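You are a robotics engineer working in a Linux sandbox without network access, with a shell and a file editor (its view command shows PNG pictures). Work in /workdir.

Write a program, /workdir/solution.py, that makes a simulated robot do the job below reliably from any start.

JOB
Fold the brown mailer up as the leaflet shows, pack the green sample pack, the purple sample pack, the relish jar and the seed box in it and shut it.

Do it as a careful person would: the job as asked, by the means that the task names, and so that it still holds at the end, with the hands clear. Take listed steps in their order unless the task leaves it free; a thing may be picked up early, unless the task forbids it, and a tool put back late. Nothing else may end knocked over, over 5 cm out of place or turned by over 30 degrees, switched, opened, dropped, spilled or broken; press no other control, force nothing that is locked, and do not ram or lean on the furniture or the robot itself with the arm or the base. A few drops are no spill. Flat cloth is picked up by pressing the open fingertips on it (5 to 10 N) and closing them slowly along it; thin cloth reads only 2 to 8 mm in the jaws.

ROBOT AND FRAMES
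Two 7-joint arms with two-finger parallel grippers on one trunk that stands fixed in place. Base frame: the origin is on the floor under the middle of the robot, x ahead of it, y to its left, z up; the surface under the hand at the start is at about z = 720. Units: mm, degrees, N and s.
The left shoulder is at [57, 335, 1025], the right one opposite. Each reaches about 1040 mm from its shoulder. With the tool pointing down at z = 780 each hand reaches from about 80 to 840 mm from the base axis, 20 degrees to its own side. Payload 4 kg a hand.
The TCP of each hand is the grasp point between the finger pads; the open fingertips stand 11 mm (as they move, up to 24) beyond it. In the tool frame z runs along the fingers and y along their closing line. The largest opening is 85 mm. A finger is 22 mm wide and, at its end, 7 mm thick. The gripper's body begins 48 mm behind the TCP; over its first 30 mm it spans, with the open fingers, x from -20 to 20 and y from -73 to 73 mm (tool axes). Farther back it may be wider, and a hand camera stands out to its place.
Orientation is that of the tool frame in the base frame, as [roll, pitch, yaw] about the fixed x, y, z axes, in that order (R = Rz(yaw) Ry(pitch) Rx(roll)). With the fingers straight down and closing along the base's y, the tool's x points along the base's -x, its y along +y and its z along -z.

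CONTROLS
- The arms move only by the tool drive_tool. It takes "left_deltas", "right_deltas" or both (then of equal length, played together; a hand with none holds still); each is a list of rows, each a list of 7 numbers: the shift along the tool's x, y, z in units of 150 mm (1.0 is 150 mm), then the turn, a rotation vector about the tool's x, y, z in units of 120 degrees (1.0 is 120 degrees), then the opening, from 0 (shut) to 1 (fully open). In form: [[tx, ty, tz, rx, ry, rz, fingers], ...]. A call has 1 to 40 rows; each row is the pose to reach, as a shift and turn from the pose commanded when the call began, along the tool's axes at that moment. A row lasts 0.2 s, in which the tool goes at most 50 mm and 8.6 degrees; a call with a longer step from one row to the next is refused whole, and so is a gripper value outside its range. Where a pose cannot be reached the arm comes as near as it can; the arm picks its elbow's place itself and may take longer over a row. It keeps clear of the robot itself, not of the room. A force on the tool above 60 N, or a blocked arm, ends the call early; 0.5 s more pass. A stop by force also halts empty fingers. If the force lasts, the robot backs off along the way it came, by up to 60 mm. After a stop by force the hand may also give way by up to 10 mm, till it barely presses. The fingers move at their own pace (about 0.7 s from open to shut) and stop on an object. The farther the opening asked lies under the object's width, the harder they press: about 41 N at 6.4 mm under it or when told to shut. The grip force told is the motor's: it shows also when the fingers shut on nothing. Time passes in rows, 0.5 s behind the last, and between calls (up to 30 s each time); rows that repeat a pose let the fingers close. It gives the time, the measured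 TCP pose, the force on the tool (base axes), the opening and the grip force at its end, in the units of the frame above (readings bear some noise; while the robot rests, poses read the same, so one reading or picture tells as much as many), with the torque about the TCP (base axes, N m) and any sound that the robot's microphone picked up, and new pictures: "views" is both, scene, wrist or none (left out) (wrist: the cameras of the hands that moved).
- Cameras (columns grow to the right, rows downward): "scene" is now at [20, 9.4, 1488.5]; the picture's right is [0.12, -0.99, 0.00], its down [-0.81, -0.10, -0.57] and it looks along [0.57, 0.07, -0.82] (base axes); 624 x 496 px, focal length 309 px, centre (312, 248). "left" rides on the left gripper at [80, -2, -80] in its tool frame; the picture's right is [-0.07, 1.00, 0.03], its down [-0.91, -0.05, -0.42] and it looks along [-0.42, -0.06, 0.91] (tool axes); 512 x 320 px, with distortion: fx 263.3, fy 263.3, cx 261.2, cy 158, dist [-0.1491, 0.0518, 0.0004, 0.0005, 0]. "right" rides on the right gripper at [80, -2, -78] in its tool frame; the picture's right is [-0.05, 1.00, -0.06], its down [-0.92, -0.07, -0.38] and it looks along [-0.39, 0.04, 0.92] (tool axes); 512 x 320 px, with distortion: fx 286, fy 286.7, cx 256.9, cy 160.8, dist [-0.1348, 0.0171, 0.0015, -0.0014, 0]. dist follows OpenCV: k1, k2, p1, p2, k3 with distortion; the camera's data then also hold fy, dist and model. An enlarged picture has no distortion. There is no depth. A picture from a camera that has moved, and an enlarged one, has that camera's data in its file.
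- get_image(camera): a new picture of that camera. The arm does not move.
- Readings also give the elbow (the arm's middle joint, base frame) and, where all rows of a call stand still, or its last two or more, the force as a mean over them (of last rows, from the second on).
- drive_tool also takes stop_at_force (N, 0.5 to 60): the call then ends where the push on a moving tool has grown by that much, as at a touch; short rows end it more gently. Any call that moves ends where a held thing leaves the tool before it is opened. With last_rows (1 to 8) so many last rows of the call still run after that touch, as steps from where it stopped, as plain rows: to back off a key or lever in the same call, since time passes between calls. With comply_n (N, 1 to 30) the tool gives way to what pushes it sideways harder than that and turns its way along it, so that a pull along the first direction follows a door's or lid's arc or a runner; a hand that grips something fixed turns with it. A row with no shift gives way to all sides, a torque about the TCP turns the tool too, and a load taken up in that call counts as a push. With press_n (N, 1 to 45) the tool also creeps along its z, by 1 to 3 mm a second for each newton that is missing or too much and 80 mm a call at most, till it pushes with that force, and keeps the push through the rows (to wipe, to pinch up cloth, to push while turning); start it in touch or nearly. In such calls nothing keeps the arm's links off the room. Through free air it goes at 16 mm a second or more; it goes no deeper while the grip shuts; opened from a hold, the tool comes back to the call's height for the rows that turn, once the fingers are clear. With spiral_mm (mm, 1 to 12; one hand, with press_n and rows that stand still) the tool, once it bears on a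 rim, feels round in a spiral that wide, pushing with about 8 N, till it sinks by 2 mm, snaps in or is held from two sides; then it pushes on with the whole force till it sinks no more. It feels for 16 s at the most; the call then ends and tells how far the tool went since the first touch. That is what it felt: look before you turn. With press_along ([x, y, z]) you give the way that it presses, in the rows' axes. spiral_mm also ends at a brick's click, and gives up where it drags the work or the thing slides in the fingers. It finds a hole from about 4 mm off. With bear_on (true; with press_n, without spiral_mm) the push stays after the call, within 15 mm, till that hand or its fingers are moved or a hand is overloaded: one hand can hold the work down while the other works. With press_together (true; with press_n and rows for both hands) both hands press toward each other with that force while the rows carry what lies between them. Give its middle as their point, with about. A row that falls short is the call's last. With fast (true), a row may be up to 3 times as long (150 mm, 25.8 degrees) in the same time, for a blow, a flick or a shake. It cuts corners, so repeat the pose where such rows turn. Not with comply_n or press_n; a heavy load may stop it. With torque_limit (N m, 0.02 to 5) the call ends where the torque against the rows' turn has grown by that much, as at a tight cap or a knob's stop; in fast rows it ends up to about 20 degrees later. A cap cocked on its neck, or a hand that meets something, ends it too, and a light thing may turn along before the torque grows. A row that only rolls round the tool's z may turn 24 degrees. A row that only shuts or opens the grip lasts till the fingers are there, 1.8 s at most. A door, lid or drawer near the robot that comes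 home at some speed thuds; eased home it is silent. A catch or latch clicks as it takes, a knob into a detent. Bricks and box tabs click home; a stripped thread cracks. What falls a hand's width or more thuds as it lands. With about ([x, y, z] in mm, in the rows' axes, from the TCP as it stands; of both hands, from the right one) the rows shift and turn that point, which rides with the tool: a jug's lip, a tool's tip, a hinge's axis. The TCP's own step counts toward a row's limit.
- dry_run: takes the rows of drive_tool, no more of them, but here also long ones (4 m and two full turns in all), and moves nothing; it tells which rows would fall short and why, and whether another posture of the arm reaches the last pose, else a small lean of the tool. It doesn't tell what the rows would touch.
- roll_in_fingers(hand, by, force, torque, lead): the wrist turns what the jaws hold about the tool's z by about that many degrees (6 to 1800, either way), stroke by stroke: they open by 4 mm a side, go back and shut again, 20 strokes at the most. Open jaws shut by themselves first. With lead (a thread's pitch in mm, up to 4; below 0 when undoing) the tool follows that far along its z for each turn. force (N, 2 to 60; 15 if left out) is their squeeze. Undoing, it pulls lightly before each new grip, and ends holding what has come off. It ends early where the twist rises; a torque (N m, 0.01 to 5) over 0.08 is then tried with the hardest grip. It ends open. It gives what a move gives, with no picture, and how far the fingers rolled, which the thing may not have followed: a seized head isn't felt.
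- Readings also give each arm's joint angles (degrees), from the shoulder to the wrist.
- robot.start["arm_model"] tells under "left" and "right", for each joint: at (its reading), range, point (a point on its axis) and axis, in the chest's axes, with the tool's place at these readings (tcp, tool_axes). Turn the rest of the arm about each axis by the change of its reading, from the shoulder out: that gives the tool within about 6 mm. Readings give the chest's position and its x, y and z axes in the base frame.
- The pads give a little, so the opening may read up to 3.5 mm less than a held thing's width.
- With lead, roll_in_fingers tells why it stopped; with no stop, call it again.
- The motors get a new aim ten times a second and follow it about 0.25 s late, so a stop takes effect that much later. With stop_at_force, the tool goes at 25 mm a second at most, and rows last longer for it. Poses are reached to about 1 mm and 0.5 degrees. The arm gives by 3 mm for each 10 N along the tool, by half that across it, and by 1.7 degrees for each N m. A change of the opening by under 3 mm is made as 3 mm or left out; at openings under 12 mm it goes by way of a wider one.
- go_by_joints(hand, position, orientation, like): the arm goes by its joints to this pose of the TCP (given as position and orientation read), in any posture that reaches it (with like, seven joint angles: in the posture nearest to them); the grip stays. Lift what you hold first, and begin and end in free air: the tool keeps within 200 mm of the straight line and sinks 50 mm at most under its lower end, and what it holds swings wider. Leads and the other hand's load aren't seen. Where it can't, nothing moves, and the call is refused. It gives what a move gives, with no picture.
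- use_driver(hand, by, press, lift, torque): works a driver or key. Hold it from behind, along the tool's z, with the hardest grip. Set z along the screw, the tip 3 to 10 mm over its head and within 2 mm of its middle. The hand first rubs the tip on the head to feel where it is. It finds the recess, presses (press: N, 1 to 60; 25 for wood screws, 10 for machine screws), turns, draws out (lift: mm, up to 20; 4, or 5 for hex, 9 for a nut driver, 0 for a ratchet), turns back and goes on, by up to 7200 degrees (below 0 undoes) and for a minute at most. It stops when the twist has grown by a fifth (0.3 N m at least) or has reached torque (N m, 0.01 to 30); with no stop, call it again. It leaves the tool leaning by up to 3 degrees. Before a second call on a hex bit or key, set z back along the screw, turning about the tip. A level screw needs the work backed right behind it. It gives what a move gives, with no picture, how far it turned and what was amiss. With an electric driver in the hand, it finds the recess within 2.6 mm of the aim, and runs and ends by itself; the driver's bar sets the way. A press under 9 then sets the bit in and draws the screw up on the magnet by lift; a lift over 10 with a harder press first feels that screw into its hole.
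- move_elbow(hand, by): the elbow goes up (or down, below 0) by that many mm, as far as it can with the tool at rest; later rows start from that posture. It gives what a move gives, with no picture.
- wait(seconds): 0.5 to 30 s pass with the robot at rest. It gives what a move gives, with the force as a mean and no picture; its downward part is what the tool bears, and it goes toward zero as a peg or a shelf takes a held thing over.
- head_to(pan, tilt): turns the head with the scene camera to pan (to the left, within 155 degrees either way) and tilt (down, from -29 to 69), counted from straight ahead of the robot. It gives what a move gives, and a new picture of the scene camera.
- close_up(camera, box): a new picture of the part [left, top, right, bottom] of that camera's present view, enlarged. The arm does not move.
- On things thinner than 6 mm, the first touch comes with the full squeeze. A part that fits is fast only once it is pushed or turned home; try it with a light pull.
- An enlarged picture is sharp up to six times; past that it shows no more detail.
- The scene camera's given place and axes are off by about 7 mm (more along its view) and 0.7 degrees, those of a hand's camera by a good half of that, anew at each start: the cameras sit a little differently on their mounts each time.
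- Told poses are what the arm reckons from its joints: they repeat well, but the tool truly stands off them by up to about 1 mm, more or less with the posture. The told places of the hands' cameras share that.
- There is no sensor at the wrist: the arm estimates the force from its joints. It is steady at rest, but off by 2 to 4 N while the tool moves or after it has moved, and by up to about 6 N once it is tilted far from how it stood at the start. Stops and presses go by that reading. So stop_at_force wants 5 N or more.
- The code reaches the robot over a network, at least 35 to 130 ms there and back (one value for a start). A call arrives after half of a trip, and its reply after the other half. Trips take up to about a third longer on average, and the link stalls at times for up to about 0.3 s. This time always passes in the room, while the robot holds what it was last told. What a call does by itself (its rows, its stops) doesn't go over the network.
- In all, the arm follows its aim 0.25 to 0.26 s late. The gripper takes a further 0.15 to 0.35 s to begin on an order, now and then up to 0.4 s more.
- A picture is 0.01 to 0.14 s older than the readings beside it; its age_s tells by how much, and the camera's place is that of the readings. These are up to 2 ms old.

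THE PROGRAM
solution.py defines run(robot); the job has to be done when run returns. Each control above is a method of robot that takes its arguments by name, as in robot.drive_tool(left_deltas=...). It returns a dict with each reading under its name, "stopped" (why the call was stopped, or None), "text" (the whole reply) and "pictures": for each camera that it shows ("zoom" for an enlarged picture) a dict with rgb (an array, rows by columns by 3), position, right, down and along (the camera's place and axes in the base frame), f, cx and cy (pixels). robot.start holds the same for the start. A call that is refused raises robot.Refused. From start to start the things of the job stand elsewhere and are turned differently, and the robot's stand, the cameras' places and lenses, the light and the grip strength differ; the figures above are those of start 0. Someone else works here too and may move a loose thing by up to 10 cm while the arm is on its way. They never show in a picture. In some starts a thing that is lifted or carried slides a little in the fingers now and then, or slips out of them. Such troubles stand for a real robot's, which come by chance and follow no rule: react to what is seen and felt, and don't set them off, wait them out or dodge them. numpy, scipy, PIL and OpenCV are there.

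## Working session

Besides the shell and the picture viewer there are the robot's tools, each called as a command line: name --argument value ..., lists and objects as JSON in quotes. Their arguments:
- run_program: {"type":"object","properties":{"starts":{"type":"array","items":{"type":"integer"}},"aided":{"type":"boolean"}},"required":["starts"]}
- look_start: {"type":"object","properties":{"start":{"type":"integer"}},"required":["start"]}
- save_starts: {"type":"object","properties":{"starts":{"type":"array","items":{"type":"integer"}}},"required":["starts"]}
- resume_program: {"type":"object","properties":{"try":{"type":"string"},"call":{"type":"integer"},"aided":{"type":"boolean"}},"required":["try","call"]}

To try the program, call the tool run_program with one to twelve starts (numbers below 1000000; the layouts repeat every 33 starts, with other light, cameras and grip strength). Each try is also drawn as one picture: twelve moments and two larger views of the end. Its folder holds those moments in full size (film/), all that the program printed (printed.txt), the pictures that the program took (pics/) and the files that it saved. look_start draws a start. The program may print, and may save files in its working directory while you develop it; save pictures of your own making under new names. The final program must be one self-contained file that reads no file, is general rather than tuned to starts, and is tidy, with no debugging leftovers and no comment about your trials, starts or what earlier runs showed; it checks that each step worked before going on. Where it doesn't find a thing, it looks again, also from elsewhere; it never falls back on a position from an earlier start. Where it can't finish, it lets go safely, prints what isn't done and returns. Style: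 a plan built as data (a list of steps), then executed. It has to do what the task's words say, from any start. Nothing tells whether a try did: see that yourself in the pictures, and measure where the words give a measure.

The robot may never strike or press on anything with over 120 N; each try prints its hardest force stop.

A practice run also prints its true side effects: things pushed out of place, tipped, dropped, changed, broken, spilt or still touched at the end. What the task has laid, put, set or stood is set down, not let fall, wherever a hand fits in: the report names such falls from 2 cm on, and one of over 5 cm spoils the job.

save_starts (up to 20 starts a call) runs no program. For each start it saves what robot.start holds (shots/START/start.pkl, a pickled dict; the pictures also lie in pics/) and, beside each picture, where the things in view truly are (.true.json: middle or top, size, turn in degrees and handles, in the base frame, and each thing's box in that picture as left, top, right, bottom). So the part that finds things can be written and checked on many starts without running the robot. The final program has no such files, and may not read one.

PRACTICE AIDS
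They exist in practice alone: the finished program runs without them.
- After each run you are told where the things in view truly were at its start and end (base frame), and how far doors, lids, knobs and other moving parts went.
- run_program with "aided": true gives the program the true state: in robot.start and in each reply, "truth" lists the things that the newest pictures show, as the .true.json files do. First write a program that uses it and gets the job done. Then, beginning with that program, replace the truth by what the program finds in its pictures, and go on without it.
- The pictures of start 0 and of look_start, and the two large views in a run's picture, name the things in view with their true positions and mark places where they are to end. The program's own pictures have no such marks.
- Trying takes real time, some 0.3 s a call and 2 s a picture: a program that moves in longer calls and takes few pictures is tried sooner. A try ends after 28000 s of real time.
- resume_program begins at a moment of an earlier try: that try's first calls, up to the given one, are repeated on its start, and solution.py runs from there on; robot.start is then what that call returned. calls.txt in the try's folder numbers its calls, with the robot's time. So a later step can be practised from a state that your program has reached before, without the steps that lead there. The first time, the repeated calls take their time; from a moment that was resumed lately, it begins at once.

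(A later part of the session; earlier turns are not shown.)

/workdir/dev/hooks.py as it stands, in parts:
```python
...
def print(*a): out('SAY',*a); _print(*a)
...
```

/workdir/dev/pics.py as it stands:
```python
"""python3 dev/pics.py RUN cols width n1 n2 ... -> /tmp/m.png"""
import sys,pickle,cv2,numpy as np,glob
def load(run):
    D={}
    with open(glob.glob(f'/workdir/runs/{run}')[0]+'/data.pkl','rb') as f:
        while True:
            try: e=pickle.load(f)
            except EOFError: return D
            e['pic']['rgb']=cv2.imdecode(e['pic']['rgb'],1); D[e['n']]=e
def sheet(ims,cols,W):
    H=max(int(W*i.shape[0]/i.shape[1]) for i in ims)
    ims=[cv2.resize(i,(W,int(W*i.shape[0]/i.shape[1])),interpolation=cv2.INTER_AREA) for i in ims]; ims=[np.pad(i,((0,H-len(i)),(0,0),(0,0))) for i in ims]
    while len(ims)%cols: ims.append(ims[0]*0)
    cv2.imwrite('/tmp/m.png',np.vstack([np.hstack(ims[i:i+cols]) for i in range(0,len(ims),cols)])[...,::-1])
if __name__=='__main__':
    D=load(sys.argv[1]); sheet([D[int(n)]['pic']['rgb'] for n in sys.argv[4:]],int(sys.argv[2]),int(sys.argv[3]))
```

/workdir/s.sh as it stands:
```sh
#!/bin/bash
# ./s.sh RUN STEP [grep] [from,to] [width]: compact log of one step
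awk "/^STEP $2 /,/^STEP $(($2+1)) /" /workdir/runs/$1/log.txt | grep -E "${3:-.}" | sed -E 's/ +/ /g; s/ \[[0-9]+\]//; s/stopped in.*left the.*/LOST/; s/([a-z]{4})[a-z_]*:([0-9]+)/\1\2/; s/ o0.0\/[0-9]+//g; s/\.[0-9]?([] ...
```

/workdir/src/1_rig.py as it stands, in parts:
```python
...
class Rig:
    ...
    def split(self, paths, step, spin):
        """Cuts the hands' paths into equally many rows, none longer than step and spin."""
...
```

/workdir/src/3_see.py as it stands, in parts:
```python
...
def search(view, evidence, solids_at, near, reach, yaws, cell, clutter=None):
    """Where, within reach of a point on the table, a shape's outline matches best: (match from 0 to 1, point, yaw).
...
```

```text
truly, parts that move: brown mailer tuck flap turns from 90 (shut) to 0 (open) degrees: -0 at the start, -0 to 70.1 on the way, 32.5 at the end; brown mailer left inner wall turns from 90 (shut) to 0 (open) degrees: 0 at the start, 0 to 111.4 on the way, 86.6 at the end; brown mailer lid turns from 90 (shut) to 0 (open) degrees: -0 at the start, -0.1 to 9.6 on the way, 0.5 at the end; brown mailer right lid wing turns from 90 (shut) to 0 (open) degrees: 0 at the start, -0.5 to 11.8 on the way, 4.4 at the end; brown mailer left wall top turns from 90 (shut) to 0 (open) degrees: 0 at the start, 0 to 94.1 on the way, 92.7 at the end; brown mailer left outer wall turns from 90 (shut) to 0 (open) degrees: -0 at the start, -0.1 to 91 on the way, 89.5 at the end; brown mailer left back ear turns from 90 (shut) to 0 (open) degrees: 0 at the start, -40.9 to 156.8 on the way, 89.5 at the end; brown mailer left lid wing turns from 90 (shut) to 0 (open) degrees: 0 at the start, -0.7 to 10 on the way, 1.3 at the end
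Trying to pack the green sample pack: a finger met something on its way to the green sample pack
Trying to pack the green sample pack: a finger met something on its way to the green sample pack
Trying to pack the green sample pack: a finger met something on its way to the green sample pack
Trying to fold the left wing of the lid: a pose was out of reach
Trying to fold the left wing of the lid: a pose was out of reach
Trying to fold the left wing of the lid: a pose was out of reach
Not done: fold the left wing of the lid; fold the right wing of the lid; tuck the flap in and shut the lid.

start 10: the program ran to its end; ended at 818 s after 392 calls; force stops 0; side effects: none; picture: runs/049_start10/film.png
truly, at the start (base frame, mm): brown mailer middle [619.0, -47.0, 720.0], turned -2.0 degrees; sample pack middle [743.0, 310.0, 735.0], turned 132.0 degrees; brown mailer inside top [619.0, -43.0, 722.0], turned -2.0 degrees; sample pack middle [770.0, 228.0, 735.0], turned 26.0 degrees; relish jar middle [466.0, -227.0, 735.0], turned 94.0 degrees; seed box middle [775.0, -233.0, 728.0], turned -103.0 degrees; keeper bar middle [504.0, 690.0, 724.0], turned -32.0 degrees; brown mailer left front ear middle [495.0, -126.0, 720.0], turned to -0.0 degrees (shut 90.0, open 0.0); keeper bar middle [602.0, 602.0, 724.0], turned 0.0 degrees; brown mailer front wall middle [615.0, -132.0, 720.0], turned to 0.0 degrees (shut 90.0, open 0.0); brown mailer left outer wall middle [491.0, -42.0, 720.0], turned to -0.0 degrees (shut 90.0, open 0.0); brown mailer left wall top middle [459.0, -40.0, 720.0], turned to 0.0 degrees (shut 90.0, open 0.0); brown mailer left inner wall middle [427.0, -39.0, 720.0], turned to 0.0 degrees (shut 90.0, open 0.0); brown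 mailer right front ear middle [735.0, -136.0, 720.0], turned to -0.0 degrees (shut 90.0, open 0.0); tall comb middle [737.0, 649.0, 788.0], turned -77.0 degrees; rod rest middle [529.0, 924.0, 727.0], turned -88.0 degrees
truly, at the end (base frame, mm): sample pack middle [526.0, -30.0, 738.0], turned -88.0 degrees; brown mailer left wall top middle [513.0, 122.0, 778.0], turned to 92.7 degrees (shut 90.0, open 0.0); brown mailer left outer wall middle [513.0, 126.0, 749.0], turned to 89.5 degrees (shut 90.0, open 0.0); brown mailer left lid wing middle [513.0, 111.0, 755.0], turned to 98.2 degrees (shut 90.0, open 0.0); brown mailer left inner wall middle [513.0, 119.0, 749.0], turned to 86.6 degrees (shut 90.0, open 0.0); brown mailer right wall top middle [511.0, -68.0, 778.0], turned to 92.8 degrees (shut 90.0, open 0.0); brown mailer right outer wall middle [511.0, -71.0, 749.0], turned to 89.5 degrees (shut 90.0, open 0.0); brown mailer right inner wall middle [511.0, -64.0, 749.0], turned to 86.5 degrees (shut 90.0, open 0.0); brown mailer right lid wing middle [511.0, -57.0, 755.0], turned to 98.4 degrees (shut 90.0, open 0.0)
truly, parts that move: brown mailer left front ear turns from 90 (shut) to 0 (open) degrees: -0 at the start, -68.2 to 172 on the way, 89.5 at the end; brown mailer front wall turns from 90 (shut) to 0 (open) degrees: 0 at the start, 0 to 157.8 on the way, 89.4 at the end; brown mailer left outer wall turns from 90 (shut) to 0 (open) degrees: -0 at the start, -0.1 to 91 on the way, 89.5 at the end; brown mailer left wall top turns from 90 (shut) to 0 (open) degrees: 0 at the start, 0 to 95.4 on the way, 92.7 at the end; brown mailer left inner wall turns from 90 (shut) to 0 (open) degrees: 0 at the start, 0 to 109.1 on the way, 86.6 at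 the end; brown mailer right front ear turns from 90 (shut) to 0 (open) degrees: -0 at the start, -67.7 to 172 on the way, 89.5 at the end; brown mailer left back ear turns from 90 (shut) to 0 (open) degrees: 0 at the start, -45.1 to 155.5 on the way, 89.5 at the end; brown mailer left lid wing turns from 90 (shut) to 0 (open) degrees: 0 at the start, -0.4 to 167.6 on the way, 98.2 at the end
The mailer is folded, packed and shut.

start 11: the program ran to its end; ended at 950 s after 468 calls; force stops 0; side effects: none; picture: runs/049_start11/film.png
truly, at the start (base frame, mm): brown mailer middle [550.0, -25.0, 730.0], turned 49.0 degrees; sample pack middle [843.0, -216.0, 745.0], turned -140.0 degrees; brown mailer inside top [547.0, -22.0, 732.0], turned 49.0 degrees; sample pack middle [826.0, 222.0, 745.0], turned 163.0 degrees; relish jar middle [663.0, 241.0, 745.0], turned -158.0 degrees; seed box middle [785.0, -98.0, 738.0], turned -156.0 degrees; brown mailer left front ear middle [534.0, -171.0, 730.0], turned to -0.0 degrees (shut 90.0, open 0.0); brown mailer right lid wing middle [492.0, 169.0, 730.0], turned to 0.0 degrees (shut 90.0, open 0.0); brown mailer left inner wall middle [424.0, -169.0, 730.0], turned to 0.0 degrees (shut 90.0, open 0.0); brown mailer left wall top middle [445.0, -145.0, 730.0], turned to 0.0 degrees (shut 90.0, open 0.0); brown mailer right back ear middle [565.0, 121.0, 730.0], turned to 0.0 degrees (shut 90.0, open 0.0); brown mailer left outer wall middle [466.0, -121.0, 730.0], turned to -0.0 degrees (shut 90.0, open 0.0); brown mailer lid middle [422.0, 86.0, 730.0], turned to -0.0 degrees (shut 90.0, open 0.0); brown mailer back wall middle [485.0, 31.0, 730.0], turned to -0.0 degrees (shut 90.0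, open 0.0); brown mailer tuck flap middle [361.0, 139.0, 730.0], turned to -0.0 degrees (shut 90.0, open 0.0); brown mailer right outer wall middle [633.0, 71.0, 730.0], turned to -0.0 degrees (shut 90.0, open 0.0)
truly, at the end (base frame, mm): brown mailer middle [493.0, -69.0, 730.0], turned -89.0 degrees; sample pack middle [511.0, -12.0, 749.0], turned -91.0 degrees; brown mailer inside top [497.0, -69.0, 732.0], turned -89.0 degrees; sample pack middle [511.0, -124.0, 749.0], turned 94.0 degrees; relish jar middle [524.0, -67.0, 748.0], turned 46.0 degrees; seed box middle [467.0, -68.0, 741.0], turned -180.0 degrees; brown mailer right wall top middle [494.0, -164.0, 788.0], turned to 92.9 degrees (shut 90.0, open 0.0); brown mailer right front ear middle [462.0, -164.0, 758.0], turned to 89.5 degrees (shut 90.0, open 0.0); brown mailer right outer wall middle [494.0, -167.0, 759.0], turned to 89.5 degrees (shut 90.0, open 0.0); brown mailer right lid wing middle [494.0, -152.0, 765.0], turned to 99.5 degrees (shut 90.0, open 0.0); brown mailer right inner wall middle [494.0, -160.0, 759.0], turned to 86.4 degrees (shut 90.0, open 0.0); brown mailer right back ear middle [525.0, -164.0, 757.0], turned to 89.5 degrees (shut 90.0, open 0.0); brown mailer lid middle [493.0, -69.0, 786.0], turned to 91.5 degrees (shut 90.0, open 0.0); keeper bar middle [441.0, 537.0, 734.0], turned -10.0 degrees; brown mailer front wall middle [436.0, -69.0, 759.0], turned to 89.5 degrees (shut 90.0, open 0.0); brown mailer tuck flap middle [439.0, -69.0, 758.0], turned to 88.0 degrees (shut 90.0, open 0.0)
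truly, parts that move: brown mailer left front ear turns from 90 (shut) to 0 (open) degrees: -0 at the start, -60.3 to 172 on the way, 89.5 at the end; brown mailer right lid wing turns from 90 (shut) to 0 (open) degrees: 0 at the start, -0.7 to 167.7 on the way, 99.5 at the end; brown mailer left inner wall turns from 90 (shut) to 0 (open) degrees: 0 at the start, 0 to 110.1 on the way, 86.6 at the end; brown mailer left wall top turns from 90 (shut) to 0 (open) degrees: 0 at the start, 0 to 94.8 on the way, 92.7 at the end; brown mailer right back ear turns from 90 (shut) to 0 (open) degrees: 0 at the start, -46.3 to 157 on the way, 89.5 at the end; brown mailer left outer wall turns from 90 (shut) to 0 (open) degrees: -0 at the start, -0.1 to 91 on the way, 89.5 at the end; brown mailer lid turns from 90 (shut) to 0 (open) degrees: -0 at the start, -4 to 91.5 on the way, 91.5 at the end; brown mailer back wall turns from 90 (shut) to 0 (open) degrees: -0 at the start, -0 to 152.9 on the way, 90.9 at the end
Trying to roll the right inner wall in: the inner wall does not close on the ears
Trying to pack the relish jar: the fingers found no relish jar
The mailer is folded, packed and shut.

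start 12: the program ran to its end; ended at 719 s after 380 calls; force stops 0; side effects: none; picture: runs/049_start12/film.png
truly, at the start (base frame, mm): brown mailer middle [524.0, -89.0, 713.0], turned -76.0 degrees; sample pack middle [525.0, 320.0, 727.0], turned 164.0 degrees; brown mailer inside top [528.0, -88.0, 714.0], turned -76.0 degrees; sample pack middle [684.0, 357.0, 727.0], turned -25.0 degrees; relish jar middle [713.0, -218.0, 728.0], turned 84.0 degrees; seed box middle [388.0, -242.0, 720.0], turned -168.0 degrees; brown mailer left inner wall middle [479.0, 98.0, 713.0], turned to 0.0 degrees (shut 90.0, open 0.0); brown mailer left wall top middle [487.0, 67.0, 713.0], turned to 0.0 degrees (shut 90.0, open 0.0); brown mailer left back ear middle [578.0, 47.0, 713.0], turned to 0.0 degrees (shut 90.0, open 0.0); brown mailer left outer wall middle [494.0, 35.0, 713.0], turned to -0.0 degrees (shut 90.0, open 0.0); brown mailer left lid wing middle [664.0, 56.0, 713.0], turned to 0.0 degrees (shut 90.0, open 0.0); brown mailer left front ear middle [414.0, 8.0, 713.0], turned to -0.0 degrees (shut 90.0, open 0.0); brown mailer right front ear middle [470.0, -225.0, 713.0], turned to -0.0 degrees (shut 90.0, open 0.0); brown mailer right outer wall middle [554.0, -213.0, 713.0], turned to -0.0 degrees (shut 90.0, open 0.0); brown mailer right wall top middle [561.0, -244.0, 713.0], turned to 0.0 degrees (shut 90.0, open 0.0); brown mailer right inner wall middle [569.0, -275.0, 713.0], turned to 0.0 degrees (shut 90.0, open 0.0)
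truly, at the end (base frame, mm): brown mailer middle [487.0, -71.0, 713.0], turned -89.0 degrees; sample pack middle [503.0, -13.0, 730.0], turned 87.0 degrees; brown mailer inside top [491.0, -71.0, 714.0], turned -89.0 degrees; sample pack middle [503.0, -126.0, 730.0], turned -85.0 degrees; relish jar middle [517.0, -70.0, 731.0], turned -154.0 degrees; seed box middle [300.0, 216.0, 720.0], turned 180.0 degrees; brown mailer right lid wing middle [542.0, -178.0, 827.0], turned to 4.6 degrees (shut 90.0, open 0.0); brown mailer tuck flap middle [528.0, -70.0, 902.0], turned to 32.7 degrees (shut 90.0, open 0.0); brown mailer right wall top middle [488.0, -166.0, 771.0], turned to 93.0 degrees (shut 90.0, open 0.0); brown mailer right front ear middle [456.0, -166.0, 741.0], turned to 89.5 degrees (shut 90.0, open 0.0); brown mailer right outer wall middle [488.0, -169.0, 742.0], turned to 89.5 degrees (shut 90.0, open 0.0); brown mailer right inner wall middle [488.0, -162.0, 742.0], turned to 86.3 degrees (shut 90.0, open 0.0); brown mailer lid middle [543.0, -70.0, 826.0], turned to 1.0 degrees (shut 90.0, open 0.0); brown mailer right back ear middle [520.0, -165.0, 741.0], turned to 89.5 degrees (shut 90.0, open 0.0); brown mailer left lid wing middle [540.0, 38.0, 827.0], turned to 4.6 degrees (shut 90.0, open 0.0); keeper bar middle [476.0, 536.0, 716.0], turned -6.0 degrees
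truly, parts that move: brown mailer left inner wall turns from 90 (shut) to 0 (open) degrees: 0 at the start, 0 to 105.2 on the way, 86.6 at the end; brown mailer left wall top turns from 90 (shut) to 0 (open) degrees: 0 at the start, 0 to 97.5 on the way, 92.7 at the end; brown mailer left back ear turns from 90 (shut) to 0 (open) degrees: 0 at the start, -50.6 to 156.9 on the way, 89.5 at the end; brown mailer left outer wall turns from 90 (shut) to 0 (open) degrees: -0 at the start, -0.1 to 91.7 on the way, 89.5 at the end; brown mailer left lid wing turns from 90 (shut) to 0 (open) degrees: 0 at the start, -0.7 to 9.2 on the way, 4.6 at the end; brown mailer left front ear turns from 90 (shut) to 0 (open) degrees: -0 at the start, -60.7 to 170.9 on the way, 89.5 at the end; brown mailer right front ear turns from 90 (shut) to 0 (open) degrees: -0 at the start, -60.7 to 172 on the way, 89.5 at the end; brown mailer right outer wall turns from 90 (shut) to 0 (open) degrees: -0 at the start, -0 to 91 on the way, 89.5 at the end
Trying to pack the purple sample pack: the fingers found no purple sample pack
Trying to pack the seed box: the seed box is no longer where it was
Trying to pack the seed box: the seed box is no longer where it was
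Trying to pack the seed box: the seed box is no longer where it was
Trying to pack the seed box: the seed box is no longer where it was
Trying to pack the seed box: the seed box is no longer where it was
Not done: pack the seed box; fold the left wing of the lid; fold the right wing of the lid; tuck the flap in and shut the lid.

start 13: the program ran to its end; ended at 836 s after 411 calls; force stops 0; side effects: none; picture: runs/049_start13/film.png
truly, at the start (base frame, mm): brown mailer middle [541.0, 49.0, 713.0], turned 41.0 degrees; sample pack middle [774.0, 27.0, 728.0], turned 29.0 degrees; brown mailer inside top [538.0, 52.0, 714.0], turned 41.0 degrees; sample pack middle [598.0, -172.0, 728.0], turned -160.0 degrees; relish jar middle [797.0, 307.0, 728.0], turned 59.0 degrees; seed box middle [876.0, -198.0, 720.0], turned -21.0 degrees; brown mailer right lid wing middle [510.0, 249.0, 713.0], turned to 0.0 degrees (shut 90.0, open 0.0); brown mailer lid middle [429.0, 177.0, 713.0], turned to -0.0 degrees (shut 90.0, open 0.0); brown mailer tuck flap middle [376.0, 237.0, 713.0], turned to -0.0 degrees (shut 90.0, open 0.0); brown mailer right back ear middle [575.0, 192.0, 713.0], turned to 0.0 degrees (shut 90.0, open 0.0); brown mailer back wall middle [484.0, 114.0, 713.0], turned to -0.0 degrees (shut 90.0, open 0.0); brown mailer left lid wing middle [347.0, 106.0, 713.0], turned to 0.0 degrees (shut 90.0, open 0.0); brown mailer right outer wall middle [637.0, 133.0, 713.0], turned to -0.0 degrees (shut 90.0, open 0.0); brown mailer left front ear middle [506.0, -93.0, 713.0], turned to -0.0 degrees (shut 90.0, open 0.0); brown mailer right wall top middle [661.0, 155.0, 713.0], turned to 0.0 degrees (shut 90.0, open 0.0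); brown mailer right inner wall middle [685.0, 176.0, 713.0], turned to 0.0 degrees (shut 90.0, open 0.0)
truly, at the end (base frame, mm): brown mailer middle [507.0, -22.0, 713.0], turned -89.0 degrees; brown mailer inside top [511.0, -22.0, 714.0], turned -89.0 degrees; sample pack middle [524.0, -76.0, 731.0], turned -86.0 degrees; relish jar middle [537.0, -20.0, 731.0], turned 29.0 degrees; seed box middle [481.0, -21.0, 723.0], turned 1.0 degrees; brown mailer right wall top middle [508.0, -117.0, 771.0], turned to 92.8 degrees (shut 90.0, open 0.0); brown mailer right front ear middle [476.0, -117.0, 741.0], turned to 89.5 degrees (shut 90.0, open 0.0); brown mailer right outer wall middle [508.0, -120.0, 742.0], turned to 89.5 degrees (shut 90.0, open 0.0); brown mailer left wall top middle [505.0, 74.0, 771.0], turned to 92.7 degrees (shut 90.0, open 0.0); brown mailer right lid wing middle [509.0, -105.0, 748.0], turned to 99.7 degrees (shut 90.0, open 0.0); brown mailer right inner wall middle [508.0, -113.0, 742.0], turned to 86.5 degrees (shut 90.0, open 0.0); brown mailer right back ear middle [539.0, -116.0, 740.0], turned to 89.5 degrees (shut 90.0, open 0.0); brown mailer left front ear middle [473.0, 73.0, 741.0], turned to 89.5 degrees (shut 90.0, open 0.0); brown mailer left outer wall middle [505.0, 77.0, 742.0], turned to 89.5 degrees (shut 90.0, open 0.0); brown mailer left inner wall middle [505.0, 70.0, 742.0], turned to 86.6 degrees (shut 90.0, open 0.0); brown mailer left lid wing middle [506.0, 63.0, 747.0], turned to 96.8 degrees (shut 90.0, open 0.0)
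truly, parts that move: brown mailer right lid wing turns from 90 (shut) to 0 (open) degrees: 0 at the start, -0.2 to 168.1 on the way, 99.7 at the end; brown mailer lid turns from 90 (shut) to 0 (open) degrees: -0 at the start, -4 to 91.5 on the way, 91.5 at the end; brown mailer tuck flap turns from 90 (shut) to 0 (open) degrees: -0 at the start, -0 to 105.5 on the way, 88 at the end; brown mailer right back ear turns from 90 (shut) to 0 (open) degrees: 0 at the start, -40.3 to 154 on the way, 89.5 at the end; brown mailer back wall turns from 90 (shut) to 0 (open) degrees: -0 at the start, -0 to 151.6 on the way, 90.9 at the end; brown mailer left lid wing turns from 90 (shut) to 0 (open) degrees: 0 at the start, -0.6 to 166 on the way, 96.8 at the end; brown mailer right outer wall turns from 90 (shut) to 0 (open) degrees: -0 at the start, -0.1 to 90.8 on the way, 89.5 at the end; brown mailer left front ear turns from 90 (shut) to 0 (open) degrees: -0 at the start, -62.5 to 171.7 on the way, 89.5 at the end
The mailer is folded, packed and shut.

start 14: the program ran to its end; ended at 964 s after 488 calls; force stops 1, the hardest at 62 N; side effects: none; picture: runs/049_start14/film.png
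truly, at the start (base frame, mm): brown mailer middle [488.0, 245.0, 713.0], turned -178.0 degrees; sample pack middle [777.0, 160.0, 727.0], turned -12.0 degrees; brown mailer inside top [489.0, 241.0, 714.0], turned -178.0 degrees; sample pack middle [776.0, -231.0, 727.0], turned 0.0 degrees; relish jar middle [567.0, 423.0, 727.0], turned 28.0 degrees; seed box middle [664.0, -338.0, 719.0], turned 75.0 degrees; brown mailer front wall middle [485.0, 330.0, 713.0], turned to 0.0 degrees (shut 90.0, open 0.0); brown mailer right front ear middle [366.0, 325.0, 713.0], turned to -0.0 degrees (shut 90.0, open 0.0); brown mailer right outer wall middle [361.0, 240.0, 713.0], turned to -0.0 degrees (shut 90.0, open 0.0); brown mailer tuck flap middle [498.0, -5.0, 713.0], turned to -0.0 degrees (shut 90.0, open 0.0); brown mailer right wall top middle [329.0, 239.0, 713.0], turned to -0.0 degrees (shut 90.0, open 0.0); brown mailer back wall middle [492.0, 159.0, 713.0], turned to -0.0 degrees (shut 90.0, open 0.0); brown mailer left front ear middle [605.0, 334.0, 713.0], turned to -0.0 degrees (shut 90.0, open 0.0); brown mailer right inner wall middle [297.0, 238.0, 713.0], turned to -0.0 degrees (shut 90.0, open 0.0); brown mailer right back ear middle [372.0, 157.0, 713.0], turned to 0.0 degrees (shut 90.0, open 0.0); brown mailer left outer wall middle [616.0, 250.0, 713.0], turned to -0.0 degrees (shut 90.0, open 0.0)
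truly, at the end (base frame, mm): brown mailer middle [512.0, -25.0, 713.0], turned -91.0 degrees; sample pack middle [531.0, 31.0, 730.0], turned -94.0 degrees; brown mailer inside top [516.0, -25.0, 714.0], turned -91.0 degrees; sample pack middle [530.0, -81.0, 730.0], turned 92.0 degrees; relish jar middle [544.0, -25.0, 730.0], turned 176.0 degrees; seed box middle [484.0, -24.0, 722.0], turned 179.0 degrees; brown mailer right wall top middle [511.0, -120.0, 770.0], turned to 93.3 degrees (shut 90.0, open 0.0); brown mailer right front ear middle [479.0, -120.0, 741.0], turned to 89.5 degrees (shut 90.0, open 0.0); brown mailer right outer wall middle [511.0, -124.0, 742.0], turned to 89.5 degrees (shut 90.0, open 0.0); brown mailer right lid wing middle [512.0, -109.0, 747.0], turned to 99.3 degrees (shut 90.0, open 0.0); brown mailer right inner wall middle [511.0, -117.0, 742.0], turned to 85.9 degrees (shut 90.0, open 0.0); brown mailer left wall top middle [514.0, 70.0, 770.0], turned to 92.7 degrees (shut 90.0, open 0.0); brown mailer right back ear middle [542.0, -121.0, 740.0], turned to 89.5 degrees (shut 90.0, open 0.0); brown mailer left front ear middle [482.0, 70.0, 741.0], turned to 89.5 degrees (shut 90.0, open 0.0); brown mailer left outer wall middle [514.0, 73.0, 742.0], turned to 89.5 degrees (shut 90.0, open 0.0)
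truly, parts that move: brown mailer front wall turns from 90 (shut) to 0 (open) degrees: 0 at the start, 0 to 154.7 on the way, 89.4 at the end; brown mailer right front ear turns from 90 (shut) to 0 (open) degrees: -0 at the start, -58 to 172 on the way, 89.5 at the end; brown mailer right outer wall turns from 90 (shut) to 0 (open) degrees: -0 at the start, -0.1 to 90.7 on the way, 89.5 at the end; brown mailer tuck flap turns from 90 (shut) to 0 (open) degrees: -0 at the start, -0 to 102.8 on the way, 88.1 at the end; brown mailer right wall top turns from 90 (shut) to 0 (open) degrees: -0 at the start, -0 to 98.7 on the way, 93.3 at the end; brown mailer back wall turns from 90 (shut) to 0 (open) degrees: -0 at the start, -0 to 152.6 on the way, 90.9 at the end; brown mailer left front ear turns from 90 (shut) to 0 (open) degrees: -0 at the start, -58 to 172 on the way, 89.5 at the end; brown mailer right inner wall turns from 90 (shut) to 0 (open) degrees: -0 at the start, -0 to 100.8 on the way, 85.9 at the end
Trying to roll the left inner wall in: stopped in row 5 (left hand): the force on the tool passed its limit at 62 N (the readings are from after the stop); the commanded pose is now the measured one
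The mailer is folded, packed and shut.

start 15: the program ran to its end; ended at 790 s after 394 calls; force stops 0; side effects: none; picture: runs/049_start15/film.png
truly, at the start (base frame, mm): brown mailer middle [528.0, -95.0, 722.0], turned -43.0 degrees; sample pack middle [772.0, 343.0, 736.0], turned 4.0 degrees; brown mailer inside top [531.0, -92.0, 723.0], turned -43.0 degrees; sample pack middle [577.0, 361.0, 736.0], turned -34.0 degrees; relish jar middle [708.0, -283.0, 736.0], turned 168.0 degrees; seed box middle [789.0, -187.0, 729.0], turned 157.0 degrees; brown mailer left lid wing middle [566.0, 103.0, 722.0], turned to 0.0 degrees (shut 90.0, open 0.0); brown mailer left back ear middle [498.0, 48.0, 722.0], turned to 0.0 degrees (shut 90.0, open 0.0); brown mailer front wall middle [470.0, -158.0, 722.0], turned to 0.0 degrees (shut 90.0, open 0.0); brown mailer left inner wall middle [388.0, 36.0, 722.0], turned to 0.0 degrees (shut 90.0, open 0.0); brown mailer left front ear middle [383.0, -75.0, 722.0], turned to -0.0 degrees (shut 90.0, open 0.0); brown mailer left wall top middle [412.0, 14.0, 722.0], turned to 0.0 degrees (shut 90.0, open 0.0); brown mailer left outer wall middle [435.0, -8.0, 722.0], turned to -0.0 degrees (shut 90.0, open 0.0); brown mailer lid middle [644.0, 28.0, 722.0], turned to -0.0 degrees (shut 90.0, open 0.0); brown mailer tuck flap middle [699.0, 87.0, 722.0], turned to -0.0 degrees (shut 90.0, open 0.0); brown mailer right front ear middle [558.0, -239.0, 722.0], turned to -0.0 degrees (shut 90.0, open 0.0)
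truly, at the end (base frame, mm): brown mailer middle [513.0, -27.0, 722.0], turned -92.0 degrees; sample pack middle [534.0, 22.0, 739.0], turned -95.0 degrees; brown mailer inside top [517.0, -27.0, 723.0], turned -92.0 degrees; sample pack middle [532.0, -77.0, 739.0], turned -89.0 degrees; relish jar middle [544.0, -30.0, 739.0], turned -45.0 degrees; seed box middle [487.0, -28.0, 732.0], turned -2.0 degrees; brown mailer right wall top middle [510.0, -122.0, 780.0], turned to 92.8 degrees (shut 90.0, open 0.0); brown mailer right front ear middle [478.0, -121.0, 750.0], turned to 89.5 degrees (shut 90.0, open 0.0); brown mailer right outer wall middle [510.0, -126.0, 751.0], turned to 89.5 degrees (shut 90.0, open 0.0); brown mailer right lid wing middle [511.0, -111.0, 756.0], turned to 97.9 degrees (shut 90.0, open 0.0); brown mailer right inner wall middle [510.0, -118.0, 751.0], turned to 86.5 degrees (shut 90.0, open 0.0); brown mailer left wall top middle [516.0, 68.0, 780.0], turned to 92.8 degrees (shut 90.0, open 0.0); brown mailer right back ear middle [541.0, -123.0, 749.0], turned to 89.5 degrees (shut 90.0, open 0.0); brown mailer left front ear middle [484.0, 69.0, 750.0], turned to 89.5 degrees (shut 90.0, open 0.0); brown mailer left outer wall middle [516.0, 71.0, 751.0], turned to 89.5 degrees (shut 90.0, open 0.0); brown mailer left inner wall middle [516.0, 64.0, 751.0], turned to 86.5 degrees (shut 90.0, open 0.0)
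truly, parts that move: brown mailer left lid wing turns from 90 (shut) to 0 (open) degrees: 0 at the start, -0.9 to 167.2 on the way, 98.5 at the end; brown mailer left back ear turns from 90 (shut) to 0 (open) degrees: 0 at the start, -33.9 to 154.2 on the way, 89.5 at the end; brown mailer front wall turns from 90 (shut) to 0 (open) degrees: 0 at the start, 0 to 155.6 on the way, 89.3 at the end; brown mailer left inner wall turns from 90 (shut) to 0 (open) degrees: 0 at the start, 0 to 109.5 on the way, 86.5 at the end; brown mailer left front ear turns from 90 (shut) to 0 (open) degrees: -0 at the start, -61.2 to 172 on the way, 89.5 at the end; brown mailer left wall top turns from 90 (shut) to 0 (open) degrees: 0 at the start, 0 to 94.3 on the way, 92.8 at the end; brown mailer left outer wall turns from 90 (shut) to 0 (open) degrees: -0 at the start, -0.1 to 91 on the way, 89.5 at the end; brown mailer lid turns from 90 (shut) to 0 (open) degrees: -0 at the start, -4.4 to 91.5 on the way, 91.5 at the end
The mailer is folded, packed and shut.

start 16: the program ran to its end; ended at 814 s after 399 calls; force stops 0; side effects: none; picture: runs/049_start16/film.png
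truly, at the start (base frame, mm): brown mailer middle [580.0, 40.0, 719.0], turned -119.0 degrees; sample pack middle [529.0, 353.0, 735.0], turned -20.0 degrees; brown mailer inside top [584.0, 38.0, 720.0], turned -119.0 degrees; sample pack middle [810.0, 318.0, 735.0], turned -2.0 degrees; relish jar middle [566.0, -316.0, 733.0], turned 102.0 degrees; seed box middle [730.0, -206.0, 727.0], turned -170.0 degrees; brown mailer left front ear middle [565.0, 186.0, 719.0], turned to -0.0 degrees (shut 90.0, open 0.0); brown mailer front wall middle [506.0, 81.0, 719.0], turned to 0.0 degrees (shut 90.0, open 0.0); brown mailer right inner wall middle [488.0, -128.0, 719.0], turned to 0.0 degrees (shut 90.0, open 0.0); brown mailer left outer wall middle [642.0, 152.0, 719.0], turned to -0.0 degrees (shut 90.0, open 0.0); brown mailer right wall top middle [503.0, -100.0, 719.0], turned to 0.0 degrees (shut 90.0, open 0.0); brown mailer left wall top middle [658.0, 180.0, 719.0], turned to 0.0 degrees (shut 90.0, open 0.0); brown mailer left inner wall middle [673.0, 208.0, 719.0], turned to 0.0 degrees (shut 90.0, open 0.0); brown mailer right outer wall middle [519.0, -71.0, 719.0], turned to -0.0 degrees (shut 90.0, open 0.0); brown mailer right back ear middle [596.0, -105.0, 719.0], turned to 0.0 degrees (shut 90.0, open 0.0); brown mailer right lid wing middle [677.0, -137.0, 719.0], turned to 0.0 degrees (shut 90.0, open 0.0)
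truly, at the end (base frame, mm): brown mailer middle [510.0, -30.0, 719.0], turned -90.0 degrees; sample pack middle [527.0, 26.0, 738.0], turned -92.0 degrees; brown mailer inside top [514.0, -30.0, 720.0], turned -90.0 degrees; sample pack middle [527.0, -86.0, 738.0], turned -89.0 degrees; seed box middle [484.0, -30.0, 730.0], turned 180.0 degrees; brown mailer right wall top middle [510.0, -125.0, 777.0], turned to 93.2 degrees (shut 90.0, open 0.0); brown mailer right front ear middle [478.0, -125.0, 747.0], turned to 89.5 degrees (shut 90.0, open 0.0); brown mailer right outer wall middle [510.0, -129.0, 748.0], turned to 89.5 degrees (shut 90.0, open 0.0); brown mailer right lid wing middle [511.0, -113.0, 753.0], turned to 99.5 degrees (shut 90.0, open 0.0); brown mailer right inner wall middle [510.0, -121.0, 748.0], turned to 86.0 degrees (shut 90.0, open 0.0); brown mailer right back ear middle [541.0, -125.0, 746.0], turned to 89.5 degrees (shut 90.0, open 0.0); brown mailer left wall top middle [510.0, 65.0, 777.0], turned to 93.6 degrees (shut 90.0, open 0.0); brown mailer left front ear middle [478.0, 65.0, 747.0], turned to 89.5 degrees (shut 90.0, open 0.0); brown mailer left outer wall middle [510.0, 69.0, 748.0], turned to 89.5 degrees (shut 90.0, open 0.0); brown mailer left inner wall middle [510.0, 61.0, 748.0], turned to 85.7 degrees (shut 90.0, open 0.0); brown mailer left lid wing middle [511.0, 54.0, 753.0], turned to 98.9 degrees (shut 90.0, open 0.0)
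truly, parts that move: brown mailer left front ear turns from 90 (shut) to 0 (open) degrees: -0 at the start, -67.3 to 172 on the way, 89.5 at the end; brown mailer front wall turns from 90 (shut) to 0 (open) degrees: 0 at the start, 0 to 157.5 on the way, 89.3 at the end; brown mailer right inner wall turns from 90 (shut) to 0 (open) degrees: 0 at the start, 0 to 100.2 on the way, 86 at the end; brown mailer left outer wall turns from 90 (shut) to 0 (open) degrees: -0 at the start, -0.1 to 91.1 on the way, 89.5 at the end; brown mailer right wall top turns from 90 (shut) to 0 (open) degrees: 0 at the start, 0 to 98.7 on the way, 93.2 at the end; brown mailer left wall top turns from 90 (shut) to 0 (open) degrees: 0 at the start, 0 to 95.2 on the way, 93.6 at the end; brown mailer left inner wall turns from 90 (shut) to 0 (open) degrees: 0 at the start, 0 to 105 on the way, 85.7 at the end; brown mailer right outer wall turns from 90 (shut) to 0 (open) degrees: -0 at the start, -0.1 to 90.9 on the way, 89.5 at the end
Trying to clear the relish jar out of the way: stopped in row 9 (right hand): the held thing left the tool; the commanded pose is now the measured one
The mailer is folded, packed and shut.

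start 21: the program ran to its end; ended at 793 s after 389 calls; force stops 0; side effects: none; picture: runs/049_start21/film.png
truly, at the start (base frame, mm): brown mailer middle [575.0, 17.0, 716.0], turned 56.0 degrees; sample pack middle [595.0, 408.0, 732.0], turned 121.0 degrees; brown mailer inside top [572.0, 19.0, 718.0], turned 56.0 degrees; sample pack middle [725.0, 351.0, 732.0], turned 146.0 degrees; relish jar middle [823.0, -134.0, 731.0], turned -10.0 degrees; seed box middle [768.0, -43.0, 725.0], turned 164.0 degrees; brown mailer right lid wing middle [496.0, 203.0, 716.0], turned to 0.0 degrees (shut 90.0, open 0.0); brown mailer right back ear middle [573.0, 164.0, 716.0], turned to 0.0 degrees (shut 90.0, open 0.0); brown mailer lid middle [435.0, 113.0, 716.0], turned to -0.0 degrees (shut 90.0, open 0.0); brown mailer tuck flap middle [369.0, 158.0, 716.0], turned to -0.0 degrees (shut 90.0, open 0.0); brown mailer back wall middle [505.0, 65.0, 716.0], turned to -0.0 degrees (shut 90.0, open 0.0); brown mailer right outer wall middle [647.0, 123.0, 716.0], turned to -0.0 degrees (shut 90.0, open 0.0); brown mailer right wall top middle [666.0, 149.0, 716.0], turned to 0.0 degrees (shut 90.0, open 0.0); brown mailer right inner wall middle [683.0, 176.0, 716.0], turned to 0.0 degrees (shut 90.0, open 0.0); brown mailer left lid wing middle [374.0, 24.0, 716.0], turned to 0.0 degrees (shut 90.0, open 0.0); brown mailer left back ear middle [438.0, -34.0, 716.0], turned to 0.0 degrees (shut 90.0, open 0.0)
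truly, at the end (base frame, mm): brown mailer middle [515.0, 35.0, 716.0], turned -89.0 degrees; sample pack middle [529.0, 87.0, 735.0], turned 86.0 degrees; brown mailer inside top [519.0, 35.0, 718.0], turned -89.0 degrees; sample pack middle [530.0, -22.0, 735.0], turned 98.0 degrees; relish jar middle [543.0, 36.0, 734.0], turned 51.0 degrees; seed box middle [488.0, 35.0, 728.0], turned 1.0 degrees; brown mailer left wall top middle [514.0, 130.0, 774.0], turned to 92.7 degrees (shut 90.0, open 0.0); brown mailer left front ear middle [482.0, 130.0, 744.0], turned to 89.5 degrees (shut 90.0, open 0.0); brown mailer left outer wall middle [514.0, 134.0, 746.0], turned to 89.5 degrees (shut 90.0, open 0.0); brown mailer left lid wing middle [515.0, 120.0, 751.0], turned to 96.7 degrees (shut 90.0, open 0.0); brown mailer left inner wall middle [514.0, 127.0, 746.0], turned to 86.6 degrees (shut 90.0, open 0.0); brown mailer left back ear middle [545.0, 131.0, 744.0], turned to 89.5 degrees (shut 90.0, open 0.0); brown mailer right wall top middle [516.0, -60.0, 774.0], turned to 92.8 degrees (shut 90.0, open 0.0); brown mailer right front ear middle [484.0, -60.0, 744.0], turned to 89.5 degrees (shut 90.0, open 0.0); brown mailer lid middle [516.0, 35.0, 772.0], turned to 91.4 degrees (shut 90.0, open 0.0)
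truly, parts that move: brown mailer right lid wing turns from 90 (shut) to 0 (open) degrees: 0 at the start, -0.4 to 168.7 on the way, 95.7 at the end; brown mailer right back ear turns from 90 (shut) to 0 (open) degrees: 0 at the start, -42 to 156.2 on the way, 89.5 at the end; brown mailer lid turns from 90 (shut) to 0 (open) degrees: -0 at the start, -4.1 to 91.4 on the way, 91.4 at the end; brown mailer tuck flap turns from 90 (shut) to 0 (open) degrees: -0 at the start, -0.1 to 104.2 on the way, 88.2 at the end; brown mailer back wall turns from 90 (shut) to 0 (open) degrees: -0 at the start, -0 to 151.8 on the way, 91 at the end; brown mailer right outer wall turns from 90 (shut) to 0 (open) degrees: -0 at the start, -0.1 to 91 on the way, 89.5 at the end; brown mailer right wall top turns from 90 (shut) to 0 (open) degrees: 0 at the start, 0 to 98 on the way, 92.8 at the end; brown mailer right inner wall turns from 90 (shut) to 0 (open) degrees: 0 at the start, 0 to 110.4 on the way, 86.5 at the end
The mailer is folded, packed and shut.

start 22: the program ran to its end; ended at 828 s after 411 calls; force stops 0; side effects: none; picture: runs/049_start22/film.png
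truly, at the start (base frame, mm): brown mailer middle [616.0, -119.0, 722.0], turned -73.0 degrees; sample pack middle [446.0, 113.0, 739.0], turned 19.0 degrees; brown mailer inside top [620.0, -118.0, 724.0], turned -73.0 degrees; sample pack middle [702.0, 178.0, 739.0], turned 133.0 degrees; relish jar middle [563.0, -382.0, 739.0], turned -169.0 degrees; seed box middle [717.0, -388.0, 730.0], turned 179.0 degrees; brown mailer left inner wall middle [561.0, 64.0, 722.0], turned to 0.0 degrees (shut 90.0, open 0.0); brown mailer left wall top middle [570.0, 34.0, 722.0], turned to 0.0 degrees (shut 90.0, open 0.0); brown mailer left outer wall middle [579.0, 3.0, 722.0], turned to -0.0 degrees (shut 90.0, open 0.0); brown mailer left front ear middle [501.0, -29.0, 722.0], turned to -0.0 degrees (shut 90.0, open 0.0); brown mailer left back ear middle [662.0, 20.0, 722.0], turned to 0.0 degrees (shut 90.0, open 0.0); brown mailer right front ear middle [570.0, -258.0, 722.0], turned to -0.0 degrees (shut 90.0, open 0.0); brown mailer front wall middle [534.0, -144.0, 722.0], turned to 0.0 degrees (shut 90.0, open 0.0); brown mailer left lid wing middle [748.0, 34.0, 722.0], turned to 0.0 degrees (shut 90.0, open 0.0); brown mailer right outer wall middle [653.0, -241.0, 722.0], turned to -0.0 degrees (shut 90.0, open 0.0); brown mailer right wall top middle [662.0, -272.0, 722.0], turned to 0.0 degrees (shut 90.0, open 0.0)
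truly, at the end (base frame, mm): brown mailer middle [486.0, -74.0, 722.0], turned -93.0 degrees; sample pack middle [504.0, -19.0, 742.0], turned -95.0 degrees; brown mailer inside top [490.0, -74.0, 724.0], turned -93.0 degrees; sample pack middle [499.0, -129.0, 742.0], turned 90.0 degrees; relish jar middle [517.0, -75.0, 742.0], turned 7.0 degrees; seed box middle [459.0, -72.0, 733.0], turned -3.0 degrees; brown mailer right wall top middle [482.0, -169.0, 780.0], turned to 92.9 degrees (shut 90.0, open 0.0); brown mailer right front ear middle [450.0, -167.0, 750.0], turned to 89.5 degrees (shut 90.0, open 0.0); brown mailer right outer wall middle [481.0, -172.0, 752.0], turned to 89.5 degrees (shut 90.0, open 0.0); brown mailer right lid wing middle [483.0, -157.0, 757.0], turned to 99.6 degrees (shut 90.0, open 0.0); brown mailer right inner wall middle [482.0, -165.0, 752.0], turned to 86.4 degrees (shut 90.0, open 0.0); brown mailer right back ear middle [513.0, -170.0, 750.0], turned to 89.5 degrees (shut 90.0, open 0.0); keeper bar middle [546.0, 446.0, 726.0], turned 22.0 degrees; brown mailer lid middle [487.0, -74.0, 778.0], turned to 91.5 degrees (shut 90.0, open 0.0); brown mailer front wall middle [429.0, -71.0, 751.0], turned to 89.4 degrees (shut 90.0, open 0.0); brown mailer tuck flap middle [432.0, -71.0, 750.0], turned to 88.0 degrees (shut 90.0, open 0.0)
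truly, parts that move: brown mailer left inner wall turns from 90 (shut) to 0 (open) degrees: 0 at the start, 0 to 101.6 on the way, 86.5 at the end; brown mailer left wall top turns from 90 (shut) to 0 (open) degrees: 0 at the start, 0 to 96.7 on the way, 92.8 at the end; brown mailer left outer wall turns from 90 (shut) to 0 (open) degrees: -0 at the start, -0.1 to 91 on the way, 89.5 at the end; brown mailer left front ear turns from 90 (shut) to 0 (open) degrees: -0 at the start, -55.6 to 172 on the way, 89.5 at the end; brown mailer left back ear turns from 90 (shut) to 0 (open) degrees: 0 at the start, -45.5 to 154.8 on the way, 89.5 at the end; brown mailer right front ear turns from 90 (shut) to 0 (open) degrees: -0 at the start, -55.6 to 172 on the way, 89.5 at the end; brown mailer front wall turns from 90 (shut) to 0 (open) degrees: 0 at the start, 0 to 154 on the way, 89.4 at the end; brown mailer left lid wing turns from 90 (shut) to 0 (open) degrees: 0 at the start, -0.7 to 166.3 on the way, 97.1 at the end
Trying to clear the green sample pack out of the way: the fingers found no green sample pack
The mailer is folded, packed and shut.
```

```bash
cd /workdir && ./s.sh 049_start19 18 . 1,44 150
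```

```text
STEP 18 #275 pack the green sample pack
 #276 look737 pic34 
 SEE gree s [ 597 -407] y-5 w34 m0.82 err[0 1] y-0 w-0.7
 PICK gree right 90 18 0 True
 #277 pick1327 r[311 107 95] F[1 1 2] o85.1/0 
 #278 pick1328 pic35 
 SEE gree r [ 597 -409] y-6 w34 m0.72 err[ 0 -0] y-1 w-0.9
 #279 pick1333 r[327 106 53] F[0 -2 0] o52.5/0 
 #280 pick1334 r[339 105 15 ] F[0 1 3] o52.5/0 
 #281 clos1317 r[340 105 13] F[0 0 4] o33.3/9 sam[598,-409,734]y-6t0
 #282 set_down1377 r[-29 -11 80] F[1 0 -1] o32.7/11 M=537,74,718y-105t0 RWt=92 sam[478,-40,793]y91t4
 #283 set_down1381 r[-29 18 22] F[0 -1 0] o32.7/11 M=545,86,718y-105t0 sam[508,-40,735]y91t2 stopped in row 21 (right hand): the force on the tool cha
 #284 set_down1387 r[-29 18 23] F[0 -1 0] o38.3/0 M=545,87,718y-105t0 sam[507,-40,734]y91t0
 #285 set_down1392 r[-58 17 31] F[4 1 1] o38.3/0 M=554,113,718y-109t0 sam[508,-15,734]y86t0
 #286 set_down1393 r[-58 -28 174] F[1 2 0] o38.3/0 
 #287 go_home260 rJ[-61,24,-90,92,25,88,80] 
 #289 loca714 pic36 
 #290 turn696 
 #291 turn697 pic37 
 #292 loca714 pic38 
 LOC [-0 -1 -0] edge0.96
 #293 look737 pic39 
 SEE gree s [506 -15 ] y86 w34 m0.69 err[-1 0 ] y-0 w-0.1
 #294 look737 pic40 
 SEE gree s [508 -15] y86 w35 m0.72 err[ 0 -0] y-0 w-0.0
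 PICK gree left 90 15 0 False
 #295 pick1327 l[139 -20 97] F[2 0 1] o85.1/0 
 #296 pick1328 pic41 
 SEE gree l [507 -15] y85 w34 m0.73 err[-1 0] y-1 w-0.2
 #297 pick1333 l[137 -11 54] F[3 1 1] o52.5/0 M=554,113,718y-110t0
 #298 pick1334 l[136 -1 21] F[1 0 3] o52.5/0 M=556,116,718y-110t0 stopped in row 8 (left hand): the force on the tool changed by as much as was asked;
SAY Trying to pack the green sample pack: a finger met something on its way to the green sample pack
 #299 let_go:1529 l[135 -3 22] F[1 -1 2] o58.4/0 M=557,119,718y-110t0
 #300 let_go:1530 l[140 -20 89] F[1 -1 1] o58.4/0 
 #301 let_go:1531 l[139 -20 240] F[2 1 1] o58.4/0 
 #302 go_home260 lJ[-63,20,-85,93,20,85,86] 
 #304 loca714 pic42 
 LOC [-0 -1 -0] edge0.95
 #305 look737 pic43 
 SEE gree s [508 -15] y86 w34 m0.74 err[ 0 -0] y-0 w-0.1
 #306 look737 pic44 
 SEE gree s [508 -15 ] y86 w34 m0.74 err[ 0 -0 ] y-0 w-0.1
 PICK gree right 90 18 0 True
 #307 pick1327 r[148 -25 96] F[0 2 -1] o85.1/0 
```

```bash
cd /workdir && ./s.sh 049_start12 5 'SEE|PICK|SAY|set_' 1,14; ./s.sh 049_start12 21 'SEE|PICK|SAY|pic' 1,9
```

```text
 SEE seed s [ 388 -240] y12 w35 m0.68 err[0 1] y0 w-1.1
 PICK seed right 90 -15 0 False
 SEE seed r [ 388 -242] y12 w37 m0.76 err[ 0 -0] y-0 w0.2
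 #47 set_down1377 r[-347 -146 18] F[0 -1 0] o36.3/18 see[300,216,731]y-180t0
 #48 set_down1381 r[-347 -146 8] F[0 -1 2] o36.3/17 see[300,216,721]y-180t0
 #49 set_down1387 r[-346 -146 9] F[0 -1 -1] o52.4/0 see[300,216,720]y180t0
 #50 set_down1393 r[-326 -151 82] F[1 0 -1] o52.4/0 
 SEE seed s [301 215 ] y-0 w36 m0.71 err[ 1 -1 ] y-0 w-0.8
 #331 look737 pic49 
 SEE seed s [301 215 ] y-0 w36 m0.74 err[ 1 -1 ] y-0 w-0.8
 PICK seed left 0 0 0 True
 #332 pick1327 l[-287 -173 90] F[-1 -2 1] o85.1/0 
 #333 pick1328 pic50 
 SEE seed l [298 216] y-0 w36 m0.34 err[-1 0] y-0 w-0.5
SAY Trying to pack the seed box: the seed box is no longer where it was
 #339 loca714 pic51 
 #340 look737 pic52 
```

```bash
cd /workdir && ./s.sh 049_start19 17 'M=' | tail -2; ls runs/049_start19/film; grep -n -iE "moved|someone|pushed" runs/049_start19/printed.txt runs/049_start19/calls.txt | head; sed -n 281,284p runs/049_start19/calls.txt | cut -c1-300; for r in runs/04[139]_*; do python3 - $r <<'EOF'
import re,sys,os,math
f=sys.argv[1]+'/log.txt'
if os.path.exists(f):
    last=None; step=0
    for l in open(f):
        if l.startswith('STEP'): step=l.split()[1]
        m=re.search(r'M=(-?\d+),(-?\d+),\d+y(-?\d+)',l)
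        if m:
            p=tuple(map(int,m.groups()))
            if last and math.dist(p[:2],last[:2])>22 and not re.search('steer|slide_to',l): print(sys.argv[1][5:],step,l.split()[0],l.split()[2],last,p)
            last=p
EOF
done; python3 dev/pics.py 049_start12 2 450 49 50
```

```text
 #269 fron905 l[-42 -56 26] F[0 0 1] o2.6/36 M=490,-69,719y-90t0
 #270 fron906 l[-42 -56 26] F[0 0 0] o26.1/0 M=490,-70,718y-90t0
00_0s.png
01_34s.png
02_62s.png
03_108s.png
04_137s.png
05_200s.png
06_252s.png
07_355s.png
08_439s.png
09_605s.png
10_712s.png
11_821s.png
281 554.0 s drive_tool
282 559.5 s drive_tool
283 564.2 s drive_tool
284 565.2 s drive_tool
041_start134 16 #267 let_go:1474 (498, -46, -82) (517, -77, -93)
049_start19 18 #282 set_down:1377 (490, -70, -90) (537, 74, -105)
049_start19 18 #285 set_down:1392 (545, 87, -105) (554, 113, -109)
```

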